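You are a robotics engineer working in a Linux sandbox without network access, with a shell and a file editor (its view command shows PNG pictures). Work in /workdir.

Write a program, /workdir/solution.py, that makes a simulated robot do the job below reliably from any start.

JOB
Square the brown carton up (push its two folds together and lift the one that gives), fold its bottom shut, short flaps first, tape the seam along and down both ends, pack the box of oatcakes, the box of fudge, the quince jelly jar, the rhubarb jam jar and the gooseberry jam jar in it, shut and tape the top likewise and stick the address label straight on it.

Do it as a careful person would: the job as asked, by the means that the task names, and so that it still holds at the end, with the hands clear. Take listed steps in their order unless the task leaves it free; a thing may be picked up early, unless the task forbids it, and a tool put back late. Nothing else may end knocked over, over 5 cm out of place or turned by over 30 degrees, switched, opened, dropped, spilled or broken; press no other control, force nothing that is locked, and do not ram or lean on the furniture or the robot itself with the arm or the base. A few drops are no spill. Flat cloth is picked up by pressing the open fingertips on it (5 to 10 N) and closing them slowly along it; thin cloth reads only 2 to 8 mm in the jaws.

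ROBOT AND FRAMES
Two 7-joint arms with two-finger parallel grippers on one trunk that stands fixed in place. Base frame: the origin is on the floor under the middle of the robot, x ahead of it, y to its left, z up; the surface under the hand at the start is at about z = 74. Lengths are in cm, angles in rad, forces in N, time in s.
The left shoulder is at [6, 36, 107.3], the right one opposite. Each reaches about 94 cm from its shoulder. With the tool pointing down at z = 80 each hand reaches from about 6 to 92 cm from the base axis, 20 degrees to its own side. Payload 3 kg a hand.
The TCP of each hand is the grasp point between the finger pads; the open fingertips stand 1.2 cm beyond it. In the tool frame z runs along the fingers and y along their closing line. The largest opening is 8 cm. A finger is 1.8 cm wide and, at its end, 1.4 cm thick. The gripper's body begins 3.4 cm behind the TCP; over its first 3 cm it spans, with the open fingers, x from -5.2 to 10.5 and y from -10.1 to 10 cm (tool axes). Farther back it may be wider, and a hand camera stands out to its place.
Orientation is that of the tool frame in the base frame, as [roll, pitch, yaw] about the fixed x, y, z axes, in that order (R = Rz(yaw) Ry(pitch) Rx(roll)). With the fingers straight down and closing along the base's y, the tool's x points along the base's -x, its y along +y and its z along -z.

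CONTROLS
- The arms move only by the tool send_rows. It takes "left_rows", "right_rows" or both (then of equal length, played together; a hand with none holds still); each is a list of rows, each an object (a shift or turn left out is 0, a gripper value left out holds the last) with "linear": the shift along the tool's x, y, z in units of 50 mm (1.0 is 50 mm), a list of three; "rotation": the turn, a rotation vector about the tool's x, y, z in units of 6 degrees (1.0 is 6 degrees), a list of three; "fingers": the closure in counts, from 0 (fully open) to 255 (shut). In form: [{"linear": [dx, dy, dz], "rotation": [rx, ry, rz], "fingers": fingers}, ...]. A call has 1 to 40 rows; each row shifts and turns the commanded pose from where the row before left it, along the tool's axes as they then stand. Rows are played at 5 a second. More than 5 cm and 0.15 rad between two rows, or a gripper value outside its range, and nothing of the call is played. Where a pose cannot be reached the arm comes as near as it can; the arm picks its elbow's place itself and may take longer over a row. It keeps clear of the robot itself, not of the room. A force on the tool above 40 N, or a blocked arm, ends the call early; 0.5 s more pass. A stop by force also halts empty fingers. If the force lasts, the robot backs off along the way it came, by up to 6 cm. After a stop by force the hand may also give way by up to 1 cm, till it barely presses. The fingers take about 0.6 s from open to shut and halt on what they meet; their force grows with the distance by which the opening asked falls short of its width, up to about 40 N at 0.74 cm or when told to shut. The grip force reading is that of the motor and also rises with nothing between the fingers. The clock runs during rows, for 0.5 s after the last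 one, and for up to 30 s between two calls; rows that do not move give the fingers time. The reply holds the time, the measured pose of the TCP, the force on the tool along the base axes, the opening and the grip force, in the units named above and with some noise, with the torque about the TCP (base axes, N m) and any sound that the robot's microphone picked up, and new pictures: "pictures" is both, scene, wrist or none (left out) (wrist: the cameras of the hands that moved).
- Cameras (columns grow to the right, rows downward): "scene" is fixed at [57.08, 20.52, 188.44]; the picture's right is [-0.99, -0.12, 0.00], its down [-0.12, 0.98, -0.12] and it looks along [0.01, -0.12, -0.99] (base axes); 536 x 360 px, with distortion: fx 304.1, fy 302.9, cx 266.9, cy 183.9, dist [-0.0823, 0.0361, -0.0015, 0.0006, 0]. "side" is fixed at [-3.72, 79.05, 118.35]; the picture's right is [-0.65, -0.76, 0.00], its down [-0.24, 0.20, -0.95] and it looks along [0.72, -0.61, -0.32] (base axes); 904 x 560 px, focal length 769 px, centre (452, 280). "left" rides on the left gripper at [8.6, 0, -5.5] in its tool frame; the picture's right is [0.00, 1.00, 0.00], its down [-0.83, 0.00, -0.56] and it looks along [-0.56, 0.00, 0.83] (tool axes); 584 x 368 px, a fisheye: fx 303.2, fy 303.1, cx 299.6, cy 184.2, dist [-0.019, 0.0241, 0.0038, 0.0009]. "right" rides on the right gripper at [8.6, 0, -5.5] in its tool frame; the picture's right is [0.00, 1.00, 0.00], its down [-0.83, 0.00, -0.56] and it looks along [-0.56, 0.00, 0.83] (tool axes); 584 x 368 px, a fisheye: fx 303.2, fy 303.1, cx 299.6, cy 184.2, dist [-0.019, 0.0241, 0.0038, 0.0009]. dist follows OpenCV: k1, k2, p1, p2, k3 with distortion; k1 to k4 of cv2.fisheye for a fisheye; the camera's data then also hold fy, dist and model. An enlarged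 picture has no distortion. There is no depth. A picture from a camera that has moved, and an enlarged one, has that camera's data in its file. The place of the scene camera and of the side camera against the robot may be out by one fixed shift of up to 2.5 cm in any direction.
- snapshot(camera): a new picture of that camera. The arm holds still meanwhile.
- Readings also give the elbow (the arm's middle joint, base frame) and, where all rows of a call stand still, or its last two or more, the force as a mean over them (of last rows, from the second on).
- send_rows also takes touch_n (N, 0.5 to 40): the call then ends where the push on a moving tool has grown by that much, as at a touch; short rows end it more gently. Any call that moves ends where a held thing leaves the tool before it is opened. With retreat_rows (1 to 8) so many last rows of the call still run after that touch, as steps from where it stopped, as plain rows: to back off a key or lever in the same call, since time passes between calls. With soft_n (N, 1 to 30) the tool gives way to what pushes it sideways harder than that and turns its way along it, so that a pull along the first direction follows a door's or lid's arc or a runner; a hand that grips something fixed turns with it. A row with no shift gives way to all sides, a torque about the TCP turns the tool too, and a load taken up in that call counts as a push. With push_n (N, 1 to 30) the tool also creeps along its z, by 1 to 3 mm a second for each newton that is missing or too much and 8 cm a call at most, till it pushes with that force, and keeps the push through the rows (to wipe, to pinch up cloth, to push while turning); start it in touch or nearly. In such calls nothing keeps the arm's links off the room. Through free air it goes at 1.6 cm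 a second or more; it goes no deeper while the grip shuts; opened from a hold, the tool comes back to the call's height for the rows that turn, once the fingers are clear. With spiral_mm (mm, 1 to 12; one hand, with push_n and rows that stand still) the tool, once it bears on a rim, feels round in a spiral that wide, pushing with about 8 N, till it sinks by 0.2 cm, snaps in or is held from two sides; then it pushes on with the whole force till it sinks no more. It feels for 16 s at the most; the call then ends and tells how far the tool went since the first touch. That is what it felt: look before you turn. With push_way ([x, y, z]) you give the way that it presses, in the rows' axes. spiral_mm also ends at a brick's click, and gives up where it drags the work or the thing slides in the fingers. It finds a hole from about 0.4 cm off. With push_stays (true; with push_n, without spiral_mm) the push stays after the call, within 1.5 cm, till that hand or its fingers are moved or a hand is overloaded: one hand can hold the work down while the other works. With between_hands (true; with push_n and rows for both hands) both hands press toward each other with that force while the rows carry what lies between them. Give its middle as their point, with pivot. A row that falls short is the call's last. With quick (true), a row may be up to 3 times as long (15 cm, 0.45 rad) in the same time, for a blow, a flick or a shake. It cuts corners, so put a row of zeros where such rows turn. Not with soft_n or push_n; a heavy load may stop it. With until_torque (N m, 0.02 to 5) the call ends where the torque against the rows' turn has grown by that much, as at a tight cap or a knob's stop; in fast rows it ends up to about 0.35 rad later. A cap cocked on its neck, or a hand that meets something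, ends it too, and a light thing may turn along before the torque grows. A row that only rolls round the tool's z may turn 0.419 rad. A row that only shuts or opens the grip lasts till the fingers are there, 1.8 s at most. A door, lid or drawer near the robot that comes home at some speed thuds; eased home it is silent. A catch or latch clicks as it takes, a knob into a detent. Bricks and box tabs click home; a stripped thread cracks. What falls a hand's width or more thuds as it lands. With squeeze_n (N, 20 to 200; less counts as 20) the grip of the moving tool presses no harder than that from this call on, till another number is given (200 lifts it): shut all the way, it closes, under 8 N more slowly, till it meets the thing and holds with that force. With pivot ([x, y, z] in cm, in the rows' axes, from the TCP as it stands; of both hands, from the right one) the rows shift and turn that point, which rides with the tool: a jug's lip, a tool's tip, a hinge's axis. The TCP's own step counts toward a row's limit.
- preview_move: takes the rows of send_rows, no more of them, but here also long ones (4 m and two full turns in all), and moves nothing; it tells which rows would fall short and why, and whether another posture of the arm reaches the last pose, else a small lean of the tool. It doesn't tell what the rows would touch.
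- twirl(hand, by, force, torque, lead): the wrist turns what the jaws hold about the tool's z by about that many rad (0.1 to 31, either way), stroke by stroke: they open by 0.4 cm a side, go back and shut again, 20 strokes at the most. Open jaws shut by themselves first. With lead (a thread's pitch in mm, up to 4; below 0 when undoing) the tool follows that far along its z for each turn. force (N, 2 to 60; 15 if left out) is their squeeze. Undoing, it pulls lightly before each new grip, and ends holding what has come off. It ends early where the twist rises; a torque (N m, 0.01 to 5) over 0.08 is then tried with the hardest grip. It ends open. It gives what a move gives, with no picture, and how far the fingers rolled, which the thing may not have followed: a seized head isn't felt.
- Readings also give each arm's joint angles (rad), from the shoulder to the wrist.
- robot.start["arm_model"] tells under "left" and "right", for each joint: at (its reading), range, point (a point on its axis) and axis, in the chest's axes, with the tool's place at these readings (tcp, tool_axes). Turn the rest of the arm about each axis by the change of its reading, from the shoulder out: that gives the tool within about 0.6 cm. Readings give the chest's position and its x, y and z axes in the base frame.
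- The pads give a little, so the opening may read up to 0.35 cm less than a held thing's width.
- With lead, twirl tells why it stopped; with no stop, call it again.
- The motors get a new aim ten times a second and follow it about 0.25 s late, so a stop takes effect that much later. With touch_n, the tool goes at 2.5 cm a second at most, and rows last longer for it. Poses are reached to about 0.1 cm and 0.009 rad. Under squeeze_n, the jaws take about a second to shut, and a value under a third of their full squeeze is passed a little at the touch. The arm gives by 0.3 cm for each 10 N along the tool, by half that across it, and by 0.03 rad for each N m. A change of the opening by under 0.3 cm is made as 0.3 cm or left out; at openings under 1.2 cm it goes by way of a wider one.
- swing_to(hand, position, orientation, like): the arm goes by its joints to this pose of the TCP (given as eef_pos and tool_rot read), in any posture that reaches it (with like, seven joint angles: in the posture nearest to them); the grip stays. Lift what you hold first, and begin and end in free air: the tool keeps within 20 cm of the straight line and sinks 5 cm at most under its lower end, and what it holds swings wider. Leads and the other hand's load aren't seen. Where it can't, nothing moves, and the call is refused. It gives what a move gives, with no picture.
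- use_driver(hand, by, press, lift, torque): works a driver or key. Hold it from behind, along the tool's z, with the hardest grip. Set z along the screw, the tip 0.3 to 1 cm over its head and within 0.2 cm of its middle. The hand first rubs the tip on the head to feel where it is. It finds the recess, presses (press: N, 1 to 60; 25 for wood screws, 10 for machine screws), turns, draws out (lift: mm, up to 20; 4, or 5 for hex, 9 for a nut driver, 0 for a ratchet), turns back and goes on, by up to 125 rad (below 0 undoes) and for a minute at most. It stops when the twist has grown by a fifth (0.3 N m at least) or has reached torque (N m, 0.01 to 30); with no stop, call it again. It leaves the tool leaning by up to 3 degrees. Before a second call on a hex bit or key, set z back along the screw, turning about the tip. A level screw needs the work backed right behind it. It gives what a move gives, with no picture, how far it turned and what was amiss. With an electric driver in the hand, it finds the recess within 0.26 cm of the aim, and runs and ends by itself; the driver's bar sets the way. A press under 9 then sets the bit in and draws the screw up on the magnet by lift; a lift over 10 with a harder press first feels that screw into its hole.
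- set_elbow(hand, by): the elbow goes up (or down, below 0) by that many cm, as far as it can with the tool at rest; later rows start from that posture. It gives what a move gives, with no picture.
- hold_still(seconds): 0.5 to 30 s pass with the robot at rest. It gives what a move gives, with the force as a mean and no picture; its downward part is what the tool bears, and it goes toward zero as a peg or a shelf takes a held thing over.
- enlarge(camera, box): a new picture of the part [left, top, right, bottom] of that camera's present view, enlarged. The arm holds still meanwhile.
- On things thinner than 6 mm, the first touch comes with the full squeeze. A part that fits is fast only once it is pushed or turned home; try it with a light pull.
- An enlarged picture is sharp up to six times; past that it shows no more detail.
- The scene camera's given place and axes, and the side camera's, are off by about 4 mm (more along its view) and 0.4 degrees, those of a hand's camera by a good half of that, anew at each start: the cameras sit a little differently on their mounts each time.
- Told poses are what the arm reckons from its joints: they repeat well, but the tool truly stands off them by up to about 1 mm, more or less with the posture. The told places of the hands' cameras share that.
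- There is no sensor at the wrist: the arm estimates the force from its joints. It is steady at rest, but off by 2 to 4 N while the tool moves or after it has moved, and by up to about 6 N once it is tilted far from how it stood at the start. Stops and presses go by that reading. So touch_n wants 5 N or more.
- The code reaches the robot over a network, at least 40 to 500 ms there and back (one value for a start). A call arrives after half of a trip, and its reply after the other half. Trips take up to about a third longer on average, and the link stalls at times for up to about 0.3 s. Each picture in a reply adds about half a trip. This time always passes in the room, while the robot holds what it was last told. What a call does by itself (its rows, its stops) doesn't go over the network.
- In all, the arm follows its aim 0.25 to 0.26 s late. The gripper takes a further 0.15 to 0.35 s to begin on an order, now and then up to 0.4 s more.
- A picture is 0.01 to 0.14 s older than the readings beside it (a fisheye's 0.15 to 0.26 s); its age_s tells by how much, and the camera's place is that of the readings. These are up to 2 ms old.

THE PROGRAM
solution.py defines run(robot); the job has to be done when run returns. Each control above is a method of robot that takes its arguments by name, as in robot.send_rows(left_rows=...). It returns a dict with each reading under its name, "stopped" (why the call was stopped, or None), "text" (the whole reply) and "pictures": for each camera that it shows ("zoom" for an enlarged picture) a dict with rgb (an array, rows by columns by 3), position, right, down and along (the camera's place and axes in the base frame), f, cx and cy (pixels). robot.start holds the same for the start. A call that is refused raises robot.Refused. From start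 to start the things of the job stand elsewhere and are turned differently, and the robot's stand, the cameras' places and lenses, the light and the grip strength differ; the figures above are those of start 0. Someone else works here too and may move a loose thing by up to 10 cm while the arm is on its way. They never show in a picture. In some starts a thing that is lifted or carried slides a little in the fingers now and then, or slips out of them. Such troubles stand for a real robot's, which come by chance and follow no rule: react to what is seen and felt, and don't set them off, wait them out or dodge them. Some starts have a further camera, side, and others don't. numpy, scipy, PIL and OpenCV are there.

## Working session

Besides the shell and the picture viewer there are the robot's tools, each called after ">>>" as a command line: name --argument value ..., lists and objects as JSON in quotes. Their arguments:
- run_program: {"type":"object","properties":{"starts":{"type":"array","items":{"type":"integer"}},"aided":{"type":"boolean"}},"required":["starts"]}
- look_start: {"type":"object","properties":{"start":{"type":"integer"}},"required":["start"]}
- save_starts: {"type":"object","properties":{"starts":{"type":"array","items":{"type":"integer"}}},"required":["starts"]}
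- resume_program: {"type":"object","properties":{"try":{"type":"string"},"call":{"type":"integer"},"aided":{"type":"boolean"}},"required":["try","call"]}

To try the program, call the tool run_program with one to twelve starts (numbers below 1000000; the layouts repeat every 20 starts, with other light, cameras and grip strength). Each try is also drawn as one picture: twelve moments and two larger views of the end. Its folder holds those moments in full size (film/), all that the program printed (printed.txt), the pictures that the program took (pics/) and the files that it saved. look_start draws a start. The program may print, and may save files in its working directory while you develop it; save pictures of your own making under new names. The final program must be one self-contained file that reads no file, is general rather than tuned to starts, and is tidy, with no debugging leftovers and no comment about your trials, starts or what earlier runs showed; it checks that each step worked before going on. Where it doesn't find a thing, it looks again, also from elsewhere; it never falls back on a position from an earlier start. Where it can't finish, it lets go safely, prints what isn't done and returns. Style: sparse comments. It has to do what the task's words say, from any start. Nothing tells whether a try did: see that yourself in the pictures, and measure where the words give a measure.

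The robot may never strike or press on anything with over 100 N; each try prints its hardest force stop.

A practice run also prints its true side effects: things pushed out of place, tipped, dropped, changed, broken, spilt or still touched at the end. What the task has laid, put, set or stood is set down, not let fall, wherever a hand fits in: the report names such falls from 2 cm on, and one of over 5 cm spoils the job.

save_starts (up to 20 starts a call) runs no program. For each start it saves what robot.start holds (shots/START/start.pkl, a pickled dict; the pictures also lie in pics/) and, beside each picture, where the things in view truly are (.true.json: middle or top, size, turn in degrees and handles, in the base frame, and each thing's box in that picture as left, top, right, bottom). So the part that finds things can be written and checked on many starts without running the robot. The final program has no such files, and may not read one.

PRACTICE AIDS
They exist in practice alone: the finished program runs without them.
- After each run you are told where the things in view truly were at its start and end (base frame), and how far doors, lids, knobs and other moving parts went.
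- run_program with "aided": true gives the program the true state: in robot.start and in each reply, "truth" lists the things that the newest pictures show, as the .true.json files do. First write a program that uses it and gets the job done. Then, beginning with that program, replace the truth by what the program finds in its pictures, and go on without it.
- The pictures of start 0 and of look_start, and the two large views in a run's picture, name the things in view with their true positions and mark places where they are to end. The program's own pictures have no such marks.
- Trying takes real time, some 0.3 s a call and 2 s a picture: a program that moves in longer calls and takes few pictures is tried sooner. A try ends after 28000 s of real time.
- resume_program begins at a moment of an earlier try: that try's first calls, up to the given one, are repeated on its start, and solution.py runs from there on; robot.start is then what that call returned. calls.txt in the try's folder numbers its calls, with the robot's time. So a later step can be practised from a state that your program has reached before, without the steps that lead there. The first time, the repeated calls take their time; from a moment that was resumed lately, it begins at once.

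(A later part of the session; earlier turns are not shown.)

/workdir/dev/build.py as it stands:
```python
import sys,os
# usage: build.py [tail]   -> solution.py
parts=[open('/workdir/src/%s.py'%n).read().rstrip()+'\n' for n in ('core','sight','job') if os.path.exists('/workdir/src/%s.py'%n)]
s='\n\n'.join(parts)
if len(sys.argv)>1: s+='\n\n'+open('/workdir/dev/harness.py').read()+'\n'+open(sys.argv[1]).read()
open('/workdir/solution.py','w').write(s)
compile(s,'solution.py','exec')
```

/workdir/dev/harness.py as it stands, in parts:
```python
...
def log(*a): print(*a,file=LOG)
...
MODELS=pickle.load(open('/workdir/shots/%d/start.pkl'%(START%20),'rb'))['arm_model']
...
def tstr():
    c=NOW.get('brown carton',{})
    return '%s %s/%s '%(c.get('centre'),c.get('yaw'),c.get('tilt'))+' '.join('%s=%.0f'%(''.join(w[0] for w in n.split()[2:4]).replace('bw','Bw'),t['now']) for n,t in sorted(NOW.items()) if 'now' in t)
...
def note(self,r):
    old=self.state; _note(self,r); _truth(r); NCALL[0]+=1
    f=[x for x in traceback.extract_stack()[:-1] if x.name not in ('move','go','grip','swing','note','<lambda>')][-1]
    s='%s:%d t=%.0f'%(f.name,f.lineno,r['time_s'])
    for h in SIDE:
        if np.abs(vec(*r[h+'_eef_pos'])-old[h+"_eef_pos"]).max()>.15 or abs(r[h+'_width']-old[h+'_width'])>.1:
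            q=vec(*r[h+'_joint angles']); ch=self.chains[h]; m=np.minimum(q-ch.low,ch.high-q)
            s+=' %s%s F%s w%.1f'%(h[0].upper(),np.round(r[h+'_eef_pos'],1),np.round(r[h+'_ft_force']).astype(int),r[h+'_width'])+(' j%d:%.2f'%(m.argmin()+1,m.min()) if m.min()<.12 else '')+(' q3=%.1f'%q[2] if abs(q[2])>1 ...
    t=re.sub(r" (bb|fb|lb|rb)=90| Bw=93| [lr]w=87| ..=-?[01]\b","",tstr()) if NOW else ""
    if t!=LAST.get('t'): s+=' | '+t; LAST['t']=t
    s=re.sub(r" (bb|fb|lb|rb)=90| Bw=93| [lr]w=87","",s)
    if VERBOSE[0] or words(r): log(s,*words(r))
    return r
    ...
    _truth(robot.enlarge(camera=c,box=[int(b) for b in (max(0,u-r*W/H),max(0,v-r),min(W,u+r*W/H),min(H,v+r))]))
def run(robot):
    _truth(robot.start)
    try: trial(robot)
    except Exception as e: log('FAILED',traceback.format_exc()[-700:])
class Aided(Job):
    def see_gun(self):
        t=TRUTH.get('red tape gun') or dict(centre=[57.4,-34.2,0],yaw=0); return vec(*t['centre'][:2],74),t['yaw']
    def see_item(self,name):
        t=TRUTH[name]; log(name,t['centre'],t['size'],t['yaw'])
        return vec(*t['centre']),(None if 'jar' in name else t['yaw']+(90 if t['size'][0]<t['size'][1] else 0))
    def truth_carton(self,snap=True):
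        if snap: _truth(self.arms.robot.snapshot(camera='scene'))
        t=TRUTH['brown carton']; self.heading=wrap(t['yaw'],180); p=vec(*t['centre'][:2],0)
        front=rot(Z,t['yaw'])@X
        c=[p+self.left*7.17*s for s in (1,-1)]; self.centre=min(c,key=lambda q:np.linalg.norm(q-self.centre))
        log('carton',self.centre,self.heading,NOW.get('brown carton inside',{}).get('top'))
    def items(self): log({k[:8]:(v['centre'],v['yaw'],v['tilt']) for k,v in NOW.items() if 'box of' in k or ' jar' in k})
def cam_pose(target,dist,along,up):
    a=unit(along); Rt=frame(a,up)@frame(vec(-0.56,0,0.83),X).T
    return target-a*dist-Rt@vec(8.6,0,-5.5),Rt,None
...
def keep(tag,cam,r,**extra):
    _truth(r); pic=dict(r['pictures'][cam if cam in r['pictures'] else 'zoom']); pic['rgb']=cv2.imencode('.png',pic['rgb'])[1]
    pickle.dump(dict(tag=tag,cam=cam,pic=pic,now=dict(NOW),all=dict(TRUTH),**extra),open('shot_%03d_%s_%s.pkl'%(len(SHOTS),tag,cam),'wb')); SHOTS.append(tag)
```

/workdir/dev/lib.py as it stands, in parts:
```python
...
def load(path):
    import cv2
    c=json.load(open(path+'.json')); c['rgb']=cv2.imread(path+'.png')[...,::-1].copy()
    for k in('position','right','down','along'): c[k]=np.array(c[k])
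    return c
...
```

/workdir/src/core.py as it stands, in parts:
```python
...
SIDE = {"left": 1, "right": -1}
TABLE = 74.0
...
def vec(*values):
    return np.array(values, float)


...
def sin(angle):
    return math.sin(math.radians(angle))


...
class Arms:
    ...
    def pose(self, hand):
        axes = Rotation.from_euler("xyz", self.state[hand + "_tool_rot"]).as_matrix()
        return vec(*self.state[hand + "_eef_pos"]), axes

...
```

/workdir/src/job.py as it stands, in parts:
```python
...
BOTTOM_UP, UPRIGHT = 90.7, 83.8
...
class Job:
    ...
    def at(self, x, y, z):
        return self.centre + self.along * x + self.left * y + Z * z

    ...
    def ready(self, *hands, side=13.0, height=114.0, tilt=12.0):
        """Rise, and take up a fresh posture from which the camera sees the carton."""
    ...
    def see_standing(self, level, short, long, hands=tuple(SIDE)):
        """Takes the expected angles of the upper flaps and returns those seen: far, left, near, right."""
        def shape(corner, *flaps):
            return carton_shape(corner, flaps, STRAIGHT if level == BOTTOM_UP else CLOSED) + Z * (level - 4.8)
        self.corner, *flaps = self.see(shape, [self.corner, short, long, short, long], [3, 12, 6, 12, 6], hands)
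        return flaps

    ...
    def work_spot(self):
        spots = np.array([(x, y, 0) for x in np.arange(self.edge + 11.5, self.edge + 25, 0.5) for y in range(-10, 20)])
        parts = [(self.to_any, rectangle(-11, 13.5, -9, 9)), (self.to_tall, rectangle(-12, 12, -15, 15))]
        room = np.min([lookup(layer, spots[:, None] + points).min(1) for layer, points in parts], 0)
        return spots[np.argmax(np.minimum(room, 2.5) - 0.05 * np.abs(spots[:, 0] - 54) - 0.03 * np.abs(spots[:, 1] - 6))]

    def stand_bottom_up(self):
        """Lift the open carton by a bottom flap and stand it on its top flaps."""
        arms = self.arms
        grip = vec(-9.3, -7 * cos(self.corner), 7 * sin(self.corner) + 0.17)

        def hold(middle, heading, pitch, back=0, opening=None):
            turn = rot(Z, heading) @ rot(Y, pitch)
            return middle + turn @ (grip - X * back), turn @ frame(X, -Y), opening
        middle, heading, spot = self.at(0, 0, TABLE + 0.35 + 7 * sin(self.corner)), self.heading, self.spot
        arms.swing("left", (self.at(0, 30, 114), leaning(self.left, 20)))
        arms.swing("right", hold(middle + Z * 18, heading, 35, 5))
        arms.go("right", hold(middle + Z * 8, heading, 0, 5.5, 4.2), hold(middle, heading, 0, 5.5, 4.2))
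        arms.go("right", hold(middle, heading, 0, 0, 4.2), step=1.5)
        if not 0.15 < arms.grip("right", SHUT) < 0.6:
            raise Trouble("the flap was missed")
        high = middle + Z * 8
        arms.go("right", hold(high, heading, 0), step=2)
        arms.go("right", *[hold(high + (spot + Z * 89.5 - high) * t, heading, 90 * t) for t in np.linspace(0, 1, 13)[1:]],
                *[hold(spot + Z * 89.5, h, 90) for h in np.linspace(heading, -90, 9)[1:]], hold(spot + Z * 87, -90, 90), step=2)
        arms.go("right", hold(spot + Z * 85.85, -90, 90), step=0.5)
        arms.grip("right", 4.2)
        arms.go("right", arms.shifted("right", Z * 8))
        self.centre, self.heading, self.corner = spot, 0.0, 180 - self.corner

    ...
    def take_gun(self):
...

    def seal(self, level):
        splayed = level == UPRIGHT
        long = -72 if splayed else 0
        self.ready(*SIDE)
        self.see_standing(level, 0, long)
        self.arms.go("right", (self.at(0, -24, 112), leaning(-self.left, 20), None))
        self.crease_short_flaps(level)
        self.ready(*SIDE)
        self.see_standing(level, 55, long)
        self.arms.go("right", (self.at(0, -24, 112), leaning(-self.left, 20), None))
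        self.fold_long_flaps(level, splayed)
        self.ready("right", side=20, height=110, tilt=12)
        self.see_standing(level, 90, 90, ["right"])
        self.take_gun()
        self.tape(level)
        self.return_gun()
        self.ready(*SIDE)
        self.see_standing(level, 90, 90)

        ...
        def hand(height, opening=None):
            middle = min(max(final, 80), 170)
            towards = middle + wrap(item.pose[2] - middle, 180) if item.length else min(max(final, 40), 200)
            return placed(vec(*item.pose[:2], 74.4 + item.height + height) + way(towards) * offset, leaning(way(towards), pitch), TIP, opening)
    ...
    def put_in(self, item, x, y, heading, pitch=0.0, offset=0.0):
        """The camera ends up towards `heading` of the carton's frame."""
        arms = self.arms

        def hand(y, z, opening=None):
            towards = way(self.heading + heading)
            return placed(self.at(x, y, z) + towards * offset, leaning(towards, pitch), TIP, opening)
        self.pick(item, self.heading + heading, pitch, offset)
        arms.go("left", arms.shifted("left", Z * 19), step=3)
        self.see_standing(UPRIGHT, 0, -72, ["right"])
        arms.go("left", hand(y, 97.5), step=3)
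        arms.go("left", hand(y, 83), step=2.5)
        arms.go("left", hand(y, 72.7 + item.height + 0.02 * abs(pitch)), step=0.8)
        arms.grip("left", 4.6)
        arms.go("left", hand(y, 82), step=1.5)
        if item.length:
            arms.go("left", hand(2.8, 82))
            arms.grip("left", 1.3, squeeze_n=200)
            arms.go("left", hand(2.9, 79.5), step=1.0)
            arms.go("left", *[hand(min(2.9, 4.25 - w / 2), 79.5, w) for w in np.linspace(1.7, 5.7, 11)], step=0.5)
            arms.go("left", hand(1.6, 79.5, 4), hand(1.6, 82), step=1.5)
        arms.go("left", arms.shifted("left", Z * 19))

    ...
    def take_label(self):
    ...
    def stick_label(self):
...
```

View /tmp/m.png

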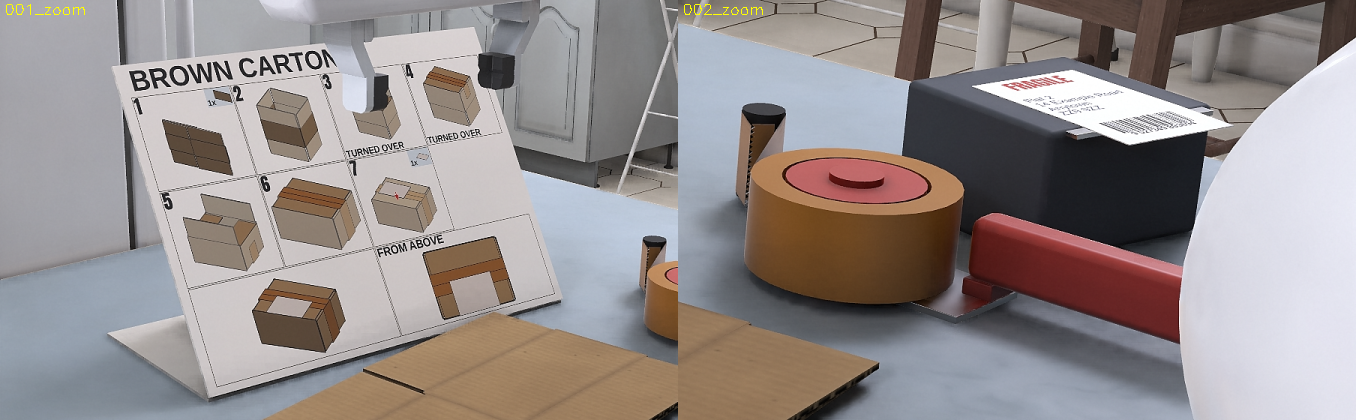

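```bash
cd /workdir; python3 - <<'E'
s=open('src/job.py').read()
s=s.replace("hand(y, 72.7 + item.height + 0.02 * abs(pitch))","hand(y, 79.5 + 0.035 * abs(pitch))")
s=s.replace("""        middle, heading, spot = self.at(0, 0, TABLE + 0.35 + 7 * sin(self.corner)), self.heading, self.spot
""","""        self.spot = self.work_spot()
        middle, heading, spot = self.at(0, 0, TABLE + 0.35 + 7 * sin(self.corner)), self.heading, self.spot
""")
s+='''
    def label_carton(self):
        self.take_label()
        self.stick_label()
        self.ready(*SIDE)
        self.see_standing(UPRIGHT, 90, 90)

    def steps(self):
        return [("finding the things", self.survey), ("checking the cameras", self.calibrate),
                ("squaring the carton up", self.square_up), ("standing it bottom up", self.stand_bottom_up),
                ("folding the bottom shut", lambda: self.shut(BOTTOM_UP)), ("taping the bottom", lambda: self.seal(BOTTOM_UP)),
                ("turning it over", self.turn_over), ("packing", self.pack),
                ("folding the top shut", lambda: self.shut(UPRIGHT)), ("taping the top", lambda: self.seal(UPRIGHT)),
                ("sticking the label on", self.label_carton)]
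'''
s=s.replace("""    def seal(self, level):
        splayed = level == UPRIGHT""","""    def shut(self, level):
        splayed = level == UPRIGHT""")
s=s.replace("""        self.see_standing(level, 90, 90, ["right"])
        self.take_gun()""","""        self.see_standing(level, 90, 90, ["right"])

    def seal(self, level):
        self.take_gun()""")
open('src/job.py','w').write(s)
h=open('dev/harness.py').read()
i=h.index('class Aided(Job):'); j=h.index('def cam_pose')
h=h[:i]+h[j:]
h=h.replace("def run(robot):","def run(robot):\n    robot=Proxy(robot)")
h=h.replace("s='%s:%d t=%.0f'%(f.name,f.lineno,r['time_s'])","s='#%d %s:%d t=%.0f'%(CALLS[0],f.name,f.lineno,r['time_s'])")
h=h.replace("('move','go','grip','swing','note','<lambda>')","('move','go','grip','swing','note','<lambda>','both')")
h+='''
CALLS=[0]; JOB=[None]
class Proxy:
    def __init__(self,robot): self._r=robot
    def __getattr__(self,name):
        a=getattr(self._r,name)
        if name in ('start','Refused') or not callable(a): return a
        def call(**k):
            try: r=a(**k)
            except self._r.Refused as e:
                CALLS[0]+=1; log('#%d REFUSED'%CALLS[0],name,str(e)[:120]); raise
            CALLS[0]+=1
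            if name=='snapshot':
                j=JOB[0]; f=[x.name for x in traceback.extract_stack()[:-1] if x.name not in ('look','<lambda>','<listcomp>','see','see_logged','see_standing','see_lying')][-1]
                keep('%04d_%s'%(CALLS[0],f),k['camera'],r,centre=j.centre,heading=j.heading,corner=j.corner,mount=dict(j.mount),cast=dict(j.cast),pose={h:j.arms.pose(h) for h in SIDE})
            return r
        return call
def true_carton(job):
    t=NOW.get('brown carton')
    return t and (t['centre'],t['yaw'],t['tilt'])
_see=Job.see
def see_logged(self,*a,**k):
    before=(*self.centre[:2],self.heading); t0=time.process_time()
    r=_see(self,*a,**k)
    log('SEE',vec(*before),'->',vec(*self.centre[:2],self.heading),np.round(r),'bare %.3f cpu %.1f'%(FITS[-1].bare,time.process_time()-t0),'| true',tstr() if NOW else '')
    return r
Job.see=see_logged
FITS=[]; _measure=Fit.measure
def measure(self): _measure(self); FITS[:]=[self]
Fit.measure=measure
def save_state(job,tag):
    d={k:v for k,v in job.__dict__.items() if k not in ('arms','items')}
    d['items']=[{k:v for k,v in i.__dict__.items() if k!='tint'} for i in job.items]; d['aim']=job.arms.aim
    pickle.dump(d,open('state_%04d_%s.pkl'%(CALLS[0],tag),'wb'))
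def load_state(job,run,call):
    import glob
    d=pickle.load(open(glob.glob('/workdir/runs/%s*/state_%04d_*.pkl'%(run,call))[0],'rb'))
    for i,v in zip(job.items,d.pop('items')): i.__dict__.update(v)
    job.arms.aim=d.pop('aim'); job.__dict__.update(d); CALLS[0]=call
def whole(robot,first=0,last=99,resume=None):
    job=JOB[0]=Job(robot,MODELS)
    if resume: load_state(job,*resume)
    for k,(name,step) in list(enumerate(job.steps()))[first:last]:
        save_state(job,str(k)); log('=== STEP',k,name,'call',CALLS[0],'t=%.0f'%job.arms.state['time_s'])
        step()
        if k<2: log('edge',job.edge,'gun',job.gun,'label',job.label,'items',[i.pose for i in job.items],'mount',job.mount)
        if k==3: log('spot',job.spot)
    save_state(job,'end'); log('=== END call',CALLS[0],'t=%.0f'%job.arms.state['time_s'])
    return job
'''
open('dev/harness.py','w').write(h)
E
cat > /tmp/t.py <<'E'
def trial(robot): whole(robot)
E
python3 dev/build.py /tmp/t.py; tail -5 runs/053*/calls.txt; grep -n -i refus runs/034*/calls.txt | head -3
```

```text
389 664.5 s enlarge
390 665.9 s send_rows
391 666.7 s send_rows
392 668.9 s swing_to
393 669.0 s enlarge
```

>>> run_program --starts '[20,22,23]' --aided true

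```text
start 20: the program ran to its end; ended at 264 s after 125 calls; force stops 0; side effects: parcel is still touched; parcel back is still touched; picture: runs/055_start20/film.png
truly, at the start (base frame, cm): brown carton middle [63.1, 11.4, 74.2], turned -83.0 degrees; box of oatcakes middle [69.7, 50.8, 77.4], turned -41.0 degrees; brown carton inside top [58.9, 10.9, 81.3], turned -83.0 degrees; box of fudge middle [69.3, 39.6, 77.1], turned -41.0 degrees; quince jelly jar middle [55.1, 37.6, 77.5], turned -41.0 degrees; rhubarb jam jar middle [62.6, 32.5, 77.5], turned -41.0 degrees; gooseberry jam jar middle [61.0, 44.4, 77.5], turned -41.0 degrees; address label middle [59.2, -40.1, 81.5], turned -104.0 degrees; brown carton back bottom flap middle [56.6, -3.5, 75.1], turned to 0.0 degrees (shut 90.0, open 0.0); brown carton right bottom flap middle [57.4, -6.5, 74.4], turned to -0.0 degrees (shut 90.0, open 0.0); brown carton back wall middle [64.9, -2.4, 75.1], turned to 178.0 degrees (shut 90.0, open 0.0); brown carton right wall middle [65.3, -5.5, 74.4], turned to 2.0 degrees (shut 90.0, open 0.0); red tape gun middle [60.2, -25.6, 76.9], turned 0.0 degrees; brown carton right top flap middle [73.2, -4.4, 74.4], turned to -0.0 degrees (shut 90.0, open 0.0); brown carton back top flap middle [73.2, -1.4, 75.1], turned to 0.0 degrees (shut 90.0, open 0.0); brown carton front bottom flap middle [54.8, 10.3, 74.2], turned to 0.0 degrees (shut 90.0, open 0.0)
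truly, at the end (base frame, cm): brown carton middle [67.7, 3.2, 93.0], turned -146.0 degrees; box of oatcakes middle [69.7, 50.8, 77.4], turned -41.0 degrees; brown carton inside top [74.3, -1.7, 94.2], turned -146.0 degrees; box of fudge middle [69.3, 39.6, 77.1], turned -41.0 degrees; quince jelly jar middle [55.1, 37.6, 77.5], turned -41.0 degrees; rhubarb jam jar middle [62.6, 32.5, 77.5], turned -41.0 degrees; gooseberry jam jar middle [61.0, 44.4, 77.5], turned -41.0 degrees; address label middle [59.2, -40.1, 81.5], turned -104.0 degrees; brown carton back wall middle [73.9, -9.8, 92.1], turned to 90.0 degrees (shut 90.0, open 0.0); brown carton front top flap middle [60.7, 0.0, 89.7], turned to 1.2 degrees (shut 90.0, open 0.0); brown carton back top flap middle [66.8, -12.8, 88.8], turned to 1.3 degrees (shut 90.0, open 0.0); brown carton back bottom flap middle [78.7, -4.7, 95.0], turned to 50.0 degrees (shut 90.0, open 0.0); brown carton front bottom flap middle [74.9, 3.3, 95.6], turned to 50.3 degrees (shut 90.0, open 0.0); brown carton left wall middle [74.2, -1.1, 83.2], turned to 90.0 degrees (shut 90.0, open 0.0); brown carton left top flap middle [67.5, -4.1, 80.1], turned to 1.3 degrees (shut 90.0, open 0.0); brown carton left bottom flap middle [76.9, -0.1, 88.3], turned to 86.8 degrees (shut 90.0, open 0.0)
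truly, parts that move: brown carton back bottom flap turns from 90 (shut) to 0 (open) degrees: 0 at the start, -1.8 to 90 on the way, 50 at the end; brown carton right bottom flap turns from 90 (shut) to 0 (open) degrees: -0 at the start, -0.1 to 104.2 on the way, 88 at the end; brown carton back wall turns from 90 (shut) to 0 (open) degrees: 178 at the start, 45 to 178 on the way, 90 at the end; brown carton right wall turns from 90 (shut) to 0 (open) degrees: 2 at the start, 2 to 135 on the way, 88.5 at the end; brown carton right top flap turns from 90 (shut) to 0 (open) degrees: -0 at the start, -0 to -0 on the way, 0 at the end; brown carton back top flap turns from 90 (shut) to 0 (open) degrees: 0 at the start, 0 to 4.8 on the way, 1.3 at the end; brown carton front bottom flap turns from 90 (shut) to 0 (open) degrees: 0 at the start, -0.9 to 90.2 on the way, 50.3 at the end; brown carton left wall turns from 90 (shut) to 0 (open) degrees: 2 at the start, 2 to 135 on the way, 90 at the end

start 22: the program ran to its end; ended at 436 s after 209 calls; force stops 1, the hardest at 46 N; side effects: parcel quince is still touched; picture: runs/055_start22/film.png
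truly, at the start (base frame, cm): brown carton middle [50.9, 13.8, 74.2], turned -86.0 degrees; box of oatcakes middle [46.9, 48.2, 77.4], turned 68.0 degrees; brown carton inside top [46.7, 13.5, 81.3], turned -86.0 degrees; box of fudge middle [57.7, 51.3, 77.1], turned 68.0 degrees; quince jelly jar middle [64.0, 38.5, 77.5], turned 68.0 degrees; rhubarb jam jar middle [66.5, 47.2, 77.5], turned 68.0 degrees; gooseberry jam jar middle [55.7, 41.9, 77.5], turned 68.0 degrees; address label middle [53.1, -40.1, 81.5], turned -107.0 degrees; carton leaflet middle [85.0, -2.4, 87.3], turned -93.0 degrees; brown carton back top flap middle [60.1, 0.3, 75.1], turned to 0.0 degrees (shut 90.0, open 0.0); brown carton back wall middle [51.7, -0.2, 75.1], turned to 178.0 degrees (shut 90.0, open 0.0); brown carton front top flap middle [59.3, 14.3, 74.2], turned to 0.0 degrees (shut 90.0, open 0.0); brown carton left top flap middle [58.7, 17.3, 74.8], turned to 0.0 degrees (shut 90.0, open 0.0); red tape gun middle [55.6, -24.9, 76.9], turned 1.0 degrees; brown carton back bottom flap middle [43.4, -0.7, 75.1], turned to 0.0 degrees (shut 90.0, open 0.0); preserves tray middle [56.9, 46.3, 74.5], turned 68.0 degrees
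truly, at the end (base frame, cm): brown carton middle [53.4, 13.2, 79.0], turned -6.0 degrees; box of oatcakes middle [47.7, 1.9, 77.7], turned -4.0 degrees; brown carton inside top [52.6, 6.1, 74.8], turned -6.0 degrees; box of fudge middle [60.1, 8.4, 76.6], turned -16.0 degrees; quince jelly jar middle [58.8, 7.2, 81.6], turned 66.0 degrees; rhubarb jam jar middle [66.5, 47.2, 77.5], turned 68.0 degrees; gooseberry jam jar middle [55.7, 41.9, 77.5], turned 68.0 degrees; address label middle [53.1, -40.1, 81.5], turned -107.0 degrees; brown carton right top flap middle [63.1, 4.9, 87.0], turned to -1.6 degrees (shut 90.0, open 0.0); brown carton right wall middle [63.0, 4.9, 79.0], turned to 87.3 degrees (shut 90.0, open 0.0); brown carton right bottom flap middle [59.5, 5.1, 74.6], turned to 89.6 degrees (shut 90.0, open 0.0); brown carton front top flap middle [53.7, 16.5, 85.1], turned to -69.3 degrees (shut 90.0, open 0.0); brown carton front bottom flap middle [53.0, 9.6, 74.2], turned to 89.9 degrees (shut 90.0, open 0.0); brown carton back wall middle [52.4, -1.1, 79.0], turned to 92.7 degrees (shut 90.0, open 0.0); brown carton back bottom flap middle [52.8, 2.4, 74.2], turned to 89.9 degrees (shut 90.0, open 0.0); brown carton back top flap middle [52.0, -4.5, 85.1], turned to -69.5 degrees (shut 90.0, open 0.0)
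truly, parts that move: brown carton back top flap turns from 90 (shut) to 0 (open) degrees: 0 at the start, -136.2 to 5.2 on the way, -69.5 at the end; brown carton back wall turns from 90 (shut) to 0 (open) degrees: 178 at the start, 45 to 178 on the way, 92.7 at the end; brown carton front top flap turns from 90 (shut) to 0 (open) degrees: 0 at the start, -136 to 2 on the way, -69.3 at the end; brown carton left top flap turns from 90 (shut) to 0 (open) degrees: 0 at the start, 0 to 0.5 on the way, 0.5 at the end; brown carton back bottom flap turns from 90 (shut) to 0 (open) degrees: 0 at the start, -1.7 to 90.1 on the way, 89.9 at the end; brown carton right bottom flap turns from 90 (shut) to 0 (open) degrees: -0 at the start, -0 to 103 on the way, 89.6 at the end; brown carton left bottom flap turns from 90 (shut) to 0 (open) degrees: 0 at the start, 0 to 102 on the way, 89.7 at the end; brown carton left wall turns from 90 (shut) to 0 (open) degrees: 2 at the start, 2 to 135 on the way, 87.3 at the end

start 23: the program ran to its end; ended at 126 s after 59 calls; force stops 1, the hardest at 56 N; side effects: none; picture: runs/055_start23/film.png
truly, at the start (base frame, cm): brown carton middle [66.2, 1.9, 74.2], turned -114.0 degrees; box of oatcakes middle [79.1, 26.8, 77.4], turned -170.0 degrees; brown carton inside top [62.3, 3.6, 81.3], turned -114.0 degrees; box of fudge middle [70.6, 34.2, 77.1], turned -170.0 degrees; quince jelly jar middle [78.0, 46.5, 77.5], turned -170.0 degrees; rhubarb jam jar middle [69.3, 43.8, 77.5], turned -170.0 degrees; gooseberry jam jar middle [79.6, 37.6, 77.5], turned -169.0 degrees; address label middle [62.1, -49.6, 81.5], turned -103.0 degrees; brown carton back top flap middle [68.2, -14.2, 75.1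], turned to 0.0 degrees (shut 90.0, open 0.0); brown carton back wall middle [60.5, -10.9, 75.1], turned to 178.0 degrees (shut 90.0, open 0.0); brown carton back bottom flap middle [52.8, -7.5, 75.1], turned to 0.0 degrees (shut 90.0, open 0.0); brown carton right bottom flap middle [52.0, -10.4, 74.4], turned to -0.0 degrees (shut 90.0, open 0.0); red tape gun middle [64.9, -35.1, 76.9], turned 0.0 degrees; brown carton front top flap middle [73.8, -1.4, 74.2], turned to 0.0 degrees (shut 90.0, open 0.0); brown carton left top flap middle [74.7, 1.5, 74.8], turned to 0.0 degrees (shut 90.0, open 0.0); brown carton left wall middle [67.4, 4.7, 74.8], turned to 2.0 degrees (shut 90.0, open 0.0)
truly, at the end (base frame, cm): brown carton middle [66.8, 11.0, 85.9], turned 177.0 degrees; box of oatcakes middle [79.1, 26.8, 77.4], turned -170.0 degrees; brown carton inside top [66.5, 3.8, 90.1], turned 177.0 degrees; box of fudge middle [70.6, 34.2, 77.1], turned -170.0 degrees; quince jelly jar middle [78.0, 46.5, 77.5], turned -170.0 degrees; rhubarb jam jar middle [69.3, 43.8, 77.5], turned -170.0 degrees; gooseberry jam jar middle [79.6, 37.6, 77.5], turned -169.0 degrees; address label middle [62.1, -49.6, 81.5], turned -103.0 degrees; brown carton right bottom flap middle [54.9, 4.6, 93.9], turned to 5.2 degrees (shut 90.0, open 0.0); brown carton right wall middle [54.6, 4.6, 85.9], turned to 75.6 degrees (shut 90.0, open 0.0); brown carton front bottom flap middle [66.8, 11.0, 94.3], turned to 0.1 degrees (shut 90.0, open 0.0); brown carton back bottom flap middle [62.7, -2.8, 94.3], turned to -0.9 degrees (shut 90.0, open 0.0); brown carton back wall middle [62.7, -2.8, 85.9], turned to 104.4 degrees (shut 90.0, open 0.0); brown carton right top flap middle [54.6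, 4.7, 77.9], turned to -0.0 degrees (shut 90.0, open 0.0); brown carton left bottom flap middle [74.9, 3.6, 93.9], turned to 0.3 degrees (shut 90.0, open 0.0); brown carton front top flap middle [66.8, 10.9, 77.5], turned to 1.0 degrees (shut 90.0, open 0.0)
truly, parts that move: brown carton back top flap turns from 90 (shut) to 0 (open) degrees: 0 at the start, 0 to 0.1 on the way, 0.1 at the end; brown carton back wall turns from 90 (shut) to 0 (open) degrees: 178 at the start, 45 to 178 on the way, 104.4 at the end; brown carton back bottom flap turns from 90 (shut) to 0 (open) degrees: 0 at the start, -1.9 to 1 on the way, -0.9 at the end; brown carton right bottom flap turns from 90 (shut) to 0 (open) degrees: -0 at the start, -0 to 6.1 on the way, 5.2 at the end; brown carton front top flap turns from 90 (shut) to 0 (open) degrees: 0 at the start, 0 to 1 on the way, 1 at the end; brown carton left top flap turns from 90 (shut) to 0 (open) degrees: 0 at the start, 0 to 0 on the way, 0 at the end; brown carton left wall turns from 90 (shut) to 0 (open) degrees: 2 at the start, 2 to 135 on the way, 76.5 at the end; brown carton right top flap turns from 90 (shut) to 0 (open) degrees: -0 at the start, -0 to -0 on the way, -0 at the end
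```

```bash
cd /workdir; cut -c1-230 runs/055_start23/log.txt
```

```text
=== STEP 0 finding the things call 0 t=0
#1 survey:609 t=1 L[ 57.9  34.2 116.9] F[0 0 0] w8.0 R[ 62.3 -14.7 113. ] F[-1  1  0] w8.0 | [66.2, 1.9, 74.2] -114.0/0 Bw=178 lw=2
#2 survey:611 t=3 R[ 42. -24. 118.] F[ 0  0 -1] w8.0 | [66.2, 1.9, 74.2] -114.0/0 
#3 survey:611 t=5 L[ 41.9  23.9 118. ] F[1 0 0] w8.0
#6 survey:614 t=8 L[ 66.   24.1 117.8] F[0 1 1] w8.0 R[ 66.  -24.  118.1] F[ 0  0 -1] w8.0 | [66.2, 1.9, 74.2] -114.0/0
edge 47.0 gun [ 68.55 -34.    -0.38] label [ 62.25 -49.5  -13.75] items [array([79.03, 26.65, 11.06]), array([ 70.88,  34.  , 100.38]), array([77.85, 46.12,  0.  ]), array([69.27, 43.5 ,  0.  ]), array([79.35, 37.31,  0.  ])] moun
=== STEP 1 checking the cameras call 8 t=8
#9 calibrate:643 t=14 L[ 69.2  43.5 104. ] F[1 1 2] w8.0
#11 calibrate:643 t=18 R[ 68.6 -34.  104. ] F[-2  1  0] w8.0 | [66.2, 1.9, 74.2] -114.0/0 Bw=178
#13 calibrate:643 t=23 | [66.2, 1.9, 74.2] -114.0/0 Bw=178 rw=2
#15 calibrate:643 t=29
edge 47.0 gun [ 68.55 -34.    -0.38] label [ 62.25 -49.5  -13.75] items [array([79.03, 26.65, 11.06]), array([ 70.88,  34.  , 100.38]), array([77.85, 46.12,  0.  ]), array([69.27, 43.5 ,  0.  ]), array([79.35, 37.31,  0.  ])] moun
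=== STEP 2 squaring the carton up call 16 t=29
#17 ready:585 t=30 L[ 69.3  43.5 106. ] F[ 0  0 -1] w8.0 R[ 68.6 -34.  106. ] F[0 0 0] w8.0 | [66.2, 1.9, 74.2] -114.0/0 Bw=178
#18 ready:587 t=34 L[ 67.8   5.6 108. ] F[1 0 1] w8.0 | [66.2, 1.9, 74.2] -114.0/0 lw=2
#19 ready:587 t=38 R[ 58.9 -14.5 108. ] F[ 1 -1 -1] w8.0 | [66.2, 1.9, 74.2] -114.0/0 Bw=178 lw=2
SEE [ 63.31  -4.44 -23.75] -> [ 63.38  -4.31 -23.75] [2.] bare 0.001 cpu 0.1 | true [66.2, 1.9, 74.2] -114.0/0 bb=0 bt=0 Bw=178 fb=0 lb=0 lt=0 lw=2 rb=-0
#22 slide_flat:708 t=43 L[66.2  2.1 77.2] F[1 0 0] w8.0 R[ 60.6 -10.6  77.5] F[0 0 1] w8.0
#23 slide_flat:709 t=44 L[66.2  2.1 76.3] F[-1  3 10] w8.0 R[ 60.6 -10.7  76.4] F[-4 -2  7] w8.0
#24 slide_flat:710 t=47 L[59.3  3.6 76.4] F[5 0 8] w8.0 R[ 57.9 -10.2  76.4] F[1 0 4] w8.0 | [59.5, 3.6, 74.2] -94.0/0 Bw=178 lw=2
#25 slide_flat:711 t=49 L[58.9  3.7 88.2] F[1 1 1] w8.0 R[ 57.8 -10.3  88.5] F[0 1 0] w8.0 | [59.4, 3.6, 74.2] -94.0/0 Bw=178 lw=2
#26 ready:585 t=51 L[ 59.    3.7 106. ] F[ 0  0 -1] w8.0 R[ 57.8 -10.3 106. ] F[ 0  0 -1] w8.0
#27 ready:587 t=53 L[ 59.3   7.6 108.1] F[ 0 -1  0] w8.0
#28 ready:587 t=55 R[ 57.4 -14.2 108. ] F[0 0 0] w8.0
SEE [58.38 -3.31 -5.  ] -> [58.94 -3.31 -4.  ] [2.] bare 0.000 cpu 0.1 | true [59.4, 3.6, 74.2] -94.0/0 bb=0 bt=0 Bw=178 fb=0 lb=0 lt=0 lw=2 rb=-0
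#31 push_folds:729 t=58 L[60.3 16.  76.8] F[1 2 1] w4.9 R[ 57.7 -22.6  77.4] F[-1  2  0] w4.9
#32 push_folds:730 t=61 L[60.3 14.6 75.3] F[ 1 11  2] w4.9 R[ 57.8 -21.1  75.9] F[ -2 -10   1] w4.9 | [59.5, 3.7, 74.2] -94.0/0 Bw=178 lw=2
#33 push_folds:731 t=69 L[60.4 15.4 75.6] F[ 1 12 -3] w4.9 R[58.8 -8.8 89.3] F[-2 -9 17] w4.9 | [59.5, 3.8, 74.6] -94.0/2 Bw=95 lw=85
#34 push_folds:732 t=73 L[61.1 29.8 96.9] F[1 0 1] w4.9 R[58.8 -8.6 89.3] F[-1 -3 16] w4.9 | [59.5, 3.8, 74.2] -94.0/0 Bw=96 lw=84
#35 push_folds:733 t=77 R[59.4  2.4 85.6] F[0 0 3] w4.9 | [59.3, 3.4, 74.2] -94.0/0 Bw=45 lw=135
#36 push_folds:734 t=82 R[58.8 -5.1 96.7] F[0 0 0] w4.9 | [59.3, 3.5, 74.2] -94.0/0 Bw=103 lw=77
#37 ready:585 t=83 L[ 61.2  29.9 105.9] F[ 1  0 -1] w4.9 R[ 58.8  -5.1 106. ] F[0 0 0] w4.9
#38 ready:587 t=85 L[ 60.3  15.8 114. ] F[ 1  0 -1] w4.9
#39 ready:587 t=86 R[ 58.4 -10.2 114. ] F[-1  0  0] w4.9
SEE [59.37  2.82 -4.  ] -> [59.18  2.13 -3.75] [77.] bare 0.005 cpu 0.1 | true [59.3, 3.5, 74.2] -94.0/0 bb=0 bt=0 Bw=103 lt=0 lw=77 rb=-0 rt=-0 rw=77
=== STEP 3 standing it bottom up call 41 t=86
#42 stand_bottom_up:768 t=89 L[ 61.1  32.  114. ] F[1 1 0] w4.9 | [59.3, 3.5, 74.2] -94.0/0 Bw=103 lw=77 rw=77
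#43 stand_bottom_up:769 t=92 R[ 51.4   1.1 113.1] F[-3  0  0] w4.9
#44 stand_bottom_up:770 t=94 R[44.4  1.5 88.2] F[-4  1  2] w4.2
#45 stand_bottom_up:771 t=96 R[49.8  1.1 88.2] F[-3  1  1] w4.2
#46 stand_bottom_up:772 t=97 R[49.8  1.1 88.2] F[-3  1  1] w0.3
#47 stand_bottom_up:775 t=99 R[49.8  1.1 96.2] F[-4  2 -2] w0.3 | [58.9, 3.5, 82.0] -94.0/2 Bw=103 lw=77 rw=77
#48 stand_bottom_up:776 t=106 R[56.9 -1.  96.4] F[0 0 1] w0.3 | [60.1, 12.7, 86.6] -180.0/88 bb=-2 Bw=103 lw=77 rw=77
#49 stand_bottom_up:778 t=107 R[56.9 -1.  95.2] F[0 2 1] w0.3 | [60.2, 12.8, 85.9] -180.0/90 Bw=103 lw=77 rw=77
#50 stand_bottom_up:779 t=108 R[56.9 -1.  95.2] F[1 2 1] w4.2 | [60.2, 12.7, 85.9] -180.0/90 Bw=104 lw=76 rw=76
#51 stand_bottom_up:780 t=110 R[ 56.9  -1.1 103.3] F[ 0  0 -1] w4.2
spot [58.5  6.   0. ]
=== STEP 4 folding the bottom shut call 51 t=110
#52 ready:585 t=111 R[ 56.9  -1.  106. ] F[0 0 0] w4.2
#53 ready:587 t=112 L[ 58.5  19.  114.1] F[1 0 1] w4.9
#54 ready:587 t=116 R[ 58.5  -7.  114. ] F[0 0 0] w4.2
SEE [58.5  6.   0. ] -> [55.5   6.    0.25] [102.  -2.   2.  72.  -2.] bare 0.007 cpu 0.2 | true [60.2, 12.7, 85.9] -180.0/90 bb=-0 bt=0 Bw=104 fb=0 lb=0 lw=76 rb=-0 rw=76
#57 shut:919 t=118 R[ 55.6 -18.  111.9] F[-1  0  1] w4.2
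#58 crease_short_flaps:813 t=120 L[45.2  8.  99.5] F[0 2 1] w0.0 | [60.2, 12.7, 85.9] -180.0/90 Bw=104 rw=76
#59 crease_short_flaps:814 t=126 L[53.   7.7 95.2] F[1 2 0] w1.0 | [66.8, 11.0, 85.9] 177.0/90 Bw=104 rb=6 rw=76 stopped in row 25 (left hand): the force on the tool passed its limit at 56 N (the readings are from after the stop);
FAILED e 814, in crease_short_flaps
    arms.go("left", *[press(a, np.interp(a, [20, 60], [0.35, 0.1])) for a in (0, 4, 8, 14, 20, 28, 36, 45, 55, 65, 78, 90, 98, 106)], step=0.6)
    ~~~~~~~^^^^^^^^^^^^^^^^^^^^^^^^^^^^^^^^^^^^^^^^^^^^^^^^^^^^^^^^^^^^^^^^^^^^^^^^^^^^^^^^^^^^^^^^^^^^^^^^^^^^^^^^^^^^^^^^^^^^^^^^^^^^^^^^^^^^
  File "solution.py", line 185, in go
    return self.move({hand: poses}, **options)
           ~~~~~~~~~^^^^^^^^^^^^^^^^^^^^^^^^^^
  File "solution.py", line 175, in move
    raise self.trouble(reply)
<run_path>.Trouble: stopped in row 25 (left hand): the force on the tool passed its limit at 56 N (the readings are from after the stop); the commanded pose is now the measured one
```

View /workdir/runs/055_start23/film.png

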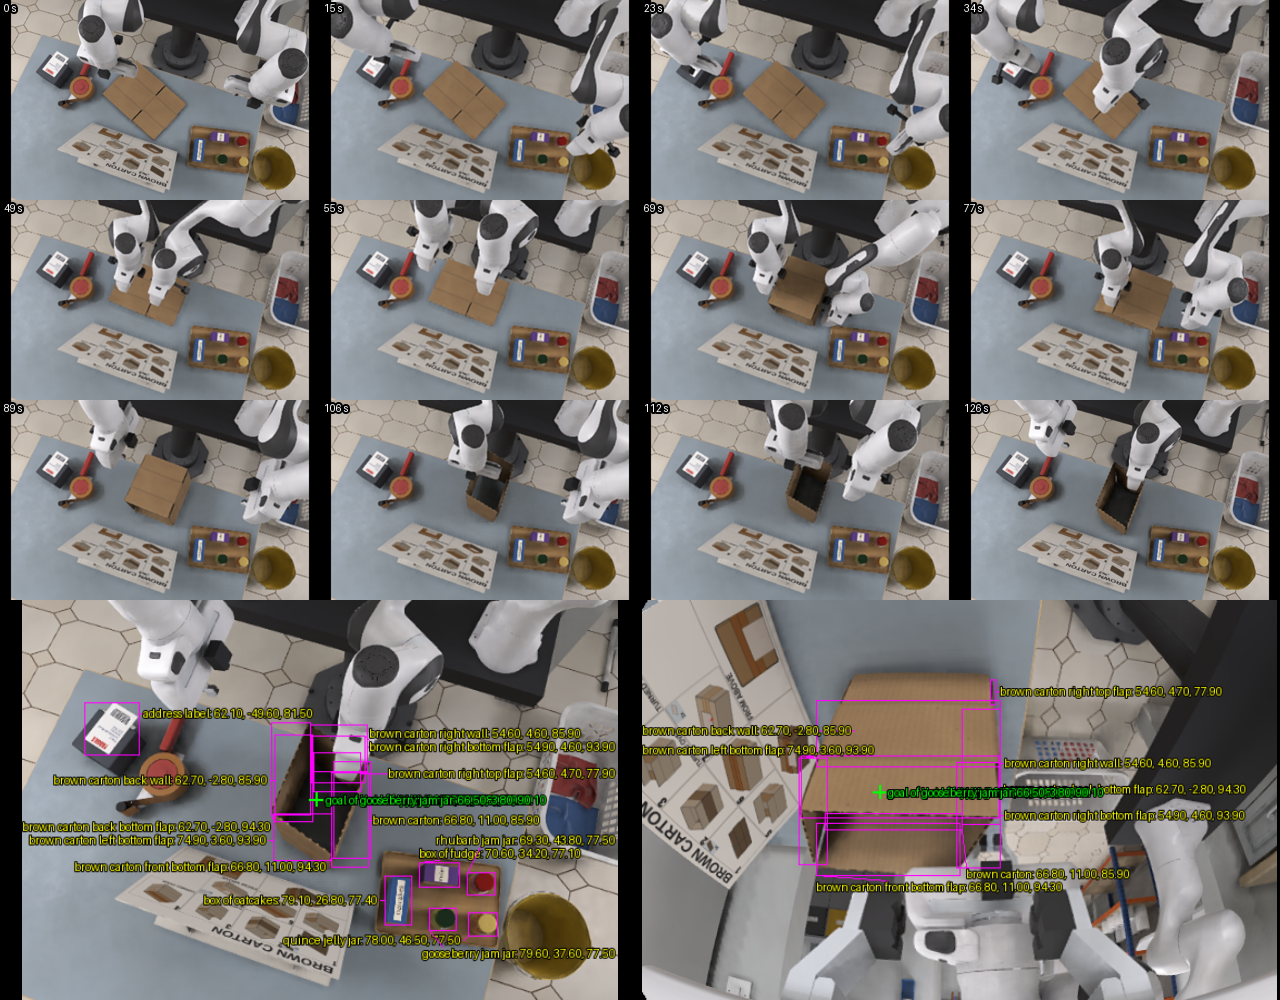

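```bash
cd /workdir; for s in 20 22; do grep -E "^SEE|===|spot|stopped|REFUSED|Trouble|heard" runs/055_start$s/log.txt | cut -c1-200; echo; done
```

```text
=== STEP 0 finding the things call 0 t=0
=== STEP 1 checking the cameras call 8 t=7
=== STEP 2 squaring the carton up call 16 t=26
SEE [64.12  4.47  7.5 ] -> [64.    4.53  7.5 ] [2.] bare 0.000 cpu 0.1 | true None None/None bb=0 bt=0 Bw=178 lb=0 lt=0 lw=2 rt=-0 rw=2
SEE [ 55.     1.53 -30.  ] -> [ 56.     1.09 -24.75] [1.] bare 0.000 cpu 0.1 | true None None/None bb=0 bt=0 Bw=178 fb=0 lb=0 lt=0 lw=2 rb=-0 rw=2
SEE [ 55.     1.09 -30.  ] -> [ 55.31   1.03 -28.25] [2.] bare 0.000 cpu 0.2 | true None None/None bb=0 bt=0 Bw=178 lb=0 lt=0 lw=2 rb=-0 rt=-0 rw=2
SEE [ 58.22   6.44 -28.25] -> [ 58.1    6.51 -28.25] [86.] bare 0.019 cpu 0.1 | true None None/None bb=0 bt=0 Bw=104 lb=0 lt=0 lw=76 rb=-0 rt=-0 rw=76
=== STEP 3 standing it bottom up call 50 t=94
spot [54.  6.  0.]
=== STEP 4 folding the bottom shut call 60 t=114
SEE [54.  6.  0.] -> [53.25  5.62 -0.25] [76.  2. -2.  0.  3.] bare 0.000 cpu 0.6 | true [55.0, 12.8, 85.9] 180.0/90 bb=0 Bw=104 fb=0 ft=0 lb=0 lw=76 rb=-0 rw=76
SEE [53.25  5.62 -0.25] -> [53.06  4.81 -6.75] [87. 55. -1. 51. -2.] bare 0.002 cpu 0.3 | true [54.5, 11.9, 85.9] 173.0/90 bb=-2 bt=1 Bw=93 fb=-0 lb=51 lw=87 rb=52 rw=87
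SEE [53.06  4.81 -6.75] -> [54.06  3.81 -3.25] [ 89.  90. 109.  90.  86.] bare 0.009 cpu 0.1 | true [55.1, 10.8, 85.9] 177.0/90 bb=90 Bw=93 fb=90 ft=-0 lb=90 rb=90 rt=0 rw=87
=== STEP 5 taping the bottom call 92 t=182
#114 return_gun:885 t=244 R[ 56.1 -27.2  78.4] F[ 0  1 -3] w2.2 stopped in row 7 (right hand): the force on the tool changed by as much as was asked; the commanded pose now lies on the row's line, as 
SEE [54.06  3.81 -3.25] -> [71.06 -3.31 28.25] [ 98. 130.  42.  98. 109.] bare 0.003 cpu 0.5 | true [66.4, 3.0, 85.9] -148.0/90 bb=52 Bw=92 fb=52 lb=88 lw=88 rb=88 rt=0 rw=88
=== STEP 6 turning it over call 121 t=253
    raise Trouble(f"the {hand} hand did not get where it was sent")
<run_path>.Trouble: the left hand did not get where it was sent

=== STEP 0 finding the things call 0 t=0
=== STEP 1 checking the cameras call 8 t=8
=== STEP 2 squaring the carton up call 16 t=27
SEE [51.28  6.78  3.12] -> [51.41  6.78  3.38] [2.] bare 0.000 cpu 0.1 | true [50.9, 13.8, 74.2] -86.0/0 bb=0 bt=0 Bw=178 ft=0 lb=0 lt=0 lw=2 rb=-0
SEE [46.41  6.78 -5.  ] -> [46.91  6.66 -4.5 ] [1.] bare 0.000 cpu 0.1 | true [47.4, 13.7, 74.2] -95.0/0 bb=0 bt=0 Bw=178 fb=0 lb=0 lt=0 lw=2 rb=-0
SEE [47.39 12.78 -4.5 ] -> [47.33 11.91 -4.5 ] [78.] bare 0.000 cpu 0.1 | true [47.3, 13.6, 74.2] -94.0/0 bb=0 bt=0 Bw=103 lt=0 lw=77 rb=0 rt=-0 rw=77
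=== STEP 3 standing it bottom up call 41 t=82
spot [54.  6.  0.]
=== STEP 4 folding the bottom shut call 52 t=108
SEE [54.  6.  0.] -> [54.12  5.88 -0.5 ] [76.  1. -3.  0.  1.] bare 0.000 cpu 0.6 | true [55.6, 12.9, 85.9] -180.0/90 bb=-1 Bw=103 fb=0 ft=0 lb=0 lw=77 rb=0 rw=77
SEE [54.12  5.88 -0.5 ] -> [54.25  5.38 -3.5 ] [87. 55. -2. 55. -1.] bare 0.000 cpu 0.2 | true [54.9, 12.6, 85.9] 177.0/90 bb=-2 bt=1 Bw=93 fb=0 ft=-0 lb=51 lw=87 rb=52
SEE [54.25  5.38 -3.5 ] -> [54.94  5.38 -3.  ] [ 88.  90. 101.  74.  88.] bare 0.010 cpu 0.1 | true [55.7, 12.0, 85.9] 177.0/90 bb=89 Bw=93 fb=88 lb=90 lw=87 rb=90 rt=-0 rw=87
=== STEP 5 taping the bottom call 84 t=181
#93 tape:901 t=206 L[49.8  5.7 92.3] F[0 2 4] w4.2 R[ 59.7   3.8 110.6] F[ 2 -1  6] w2.2 | [55.5, 12.0, 85.9] 177.0/90 heard: rip, rip, rip, rip
#95 tape:904 t=216 R[ 37.4   4.8 108.5] F[ 1  3 -1] w2.2 heard: rip, rip, rip, rip
#98 tape:907 t=226 R[ 28.5   5.2 102.1] F[0 0 0] w2.2 heard: rip
#99 tape:908 t=229 L[59.5 11.  92.3] F[ 3 -1  9] w8.0 R[29.7  5.3 98.9] F[-6  2  1] w2.2 | [55.8, 12.1, 85.9] 178.0/90 ft=2 heard: rip, rip
#100 tape:909 t=232 R[ 34.6   5.  103. ] F[-7 -1 -1] w2.2 | [55.8, 12.2, 85.9] 178.0/90 ft=2 heard: snap
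#106 return_gun:885 t=248 R[ 51.6 -26.5  78.2] F[-3  1  0] w2.2 stopped in row 7 (right hand): the force on the tool changed by as much as was asked; the commanded pose now lies on the row's line, as 
SEE [54.94  5.38 -3.  ] -> [54.94  5.   -3.5 ] [88. 90. 99. 90. 99.] bare 0.002 cpu 0.2 | true [55.6, 12.2, 85.9] 178.0/90 bb=90 bt=1 Bw=93 fb=90 lb=90 lw=87 rb=90 rw=87
=== STEP 6 turning it over call 113 t=258
SEE [54.94  5.   -3.5 ] -> [54.88  5.   -3.  ] [] bare 0.006 cpu 0.1 | true [55.6, 12.3, 84.4] -95.0/93 bb=90 bt=1 Bw=93 fb=90 ft=1 rb=90 rt=-0 rw=87
SEE [54.  6. -3.] -> [53.94  6.   -2.75] [92.  3. -1. -1.  3.] bare 0.001 cpu 0.1 | true [53.7, 13.3, 79.0] -3.0/90 bt=-0 Bw=93 fb=90 ft=1 lt=0 lw=87 rt=-0 rw=87
=== STEP 7 packing call 139 t=311
SEE [53.94  6.   -2.75] -> [53.56  6.   -2.75] [ 92.   2. -68.   1. -72.] bare 0.000 cpu 0.2 | true [53.5, 13.2, 79.0] -3.0/90 bt=-70 Bw=93 fb=90 ft=-70 lt=0 lw=87 rt=-0 rw=87
SEE [53.56  6.   -2.75] -> [53.56  6.12 -3.75] [ 93.   0. -68.   1. -70.] bare 0.000 cpu 0.1 | true [53.5, 13.2, 79.0] -3.0/90 bt=-70 Bw=93 ft=-70 lt=0 rt=-0
SEE [53.56  6.12 -3.75] -> [53.56  5.94 -5.25] [ 93.   1. -65.   0. -70.] bare 0.001 cpu 0.1 | true [53.5, 13.0, 79.0] -4.0/90 bt=-70 Bw=93 ft=-70 lt=0 rt=-0
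SEE [53.56  5.94 -5.25] -> [53.25  6.19 -7.  ] [ 92.   0. -36.  -1. -70.] bare 0.003 cpu 0.1 | true [53.4, 13.2, 79.0] -6.0/90 bt=-70 Bw=93 ft=-70 lt=0 rt=-2 rw=87
#209 put_in:1030 t=436 L[58.8  7.2 83.6] F[-2  1  4] w4.0 | [53.4, 13.2, 79.0] -6.0/90 bt=-70 ft=-69 rt=-2 stopped in row 4 (left hand): the force on the tool passed its limit at 46 N (the readings ar
<run_path>.Trouble: stopped in row 4 (left hand): the force on the tool passed its limit at 46 N (the readings are from after the stop); the commanded pose is now the measured one
```

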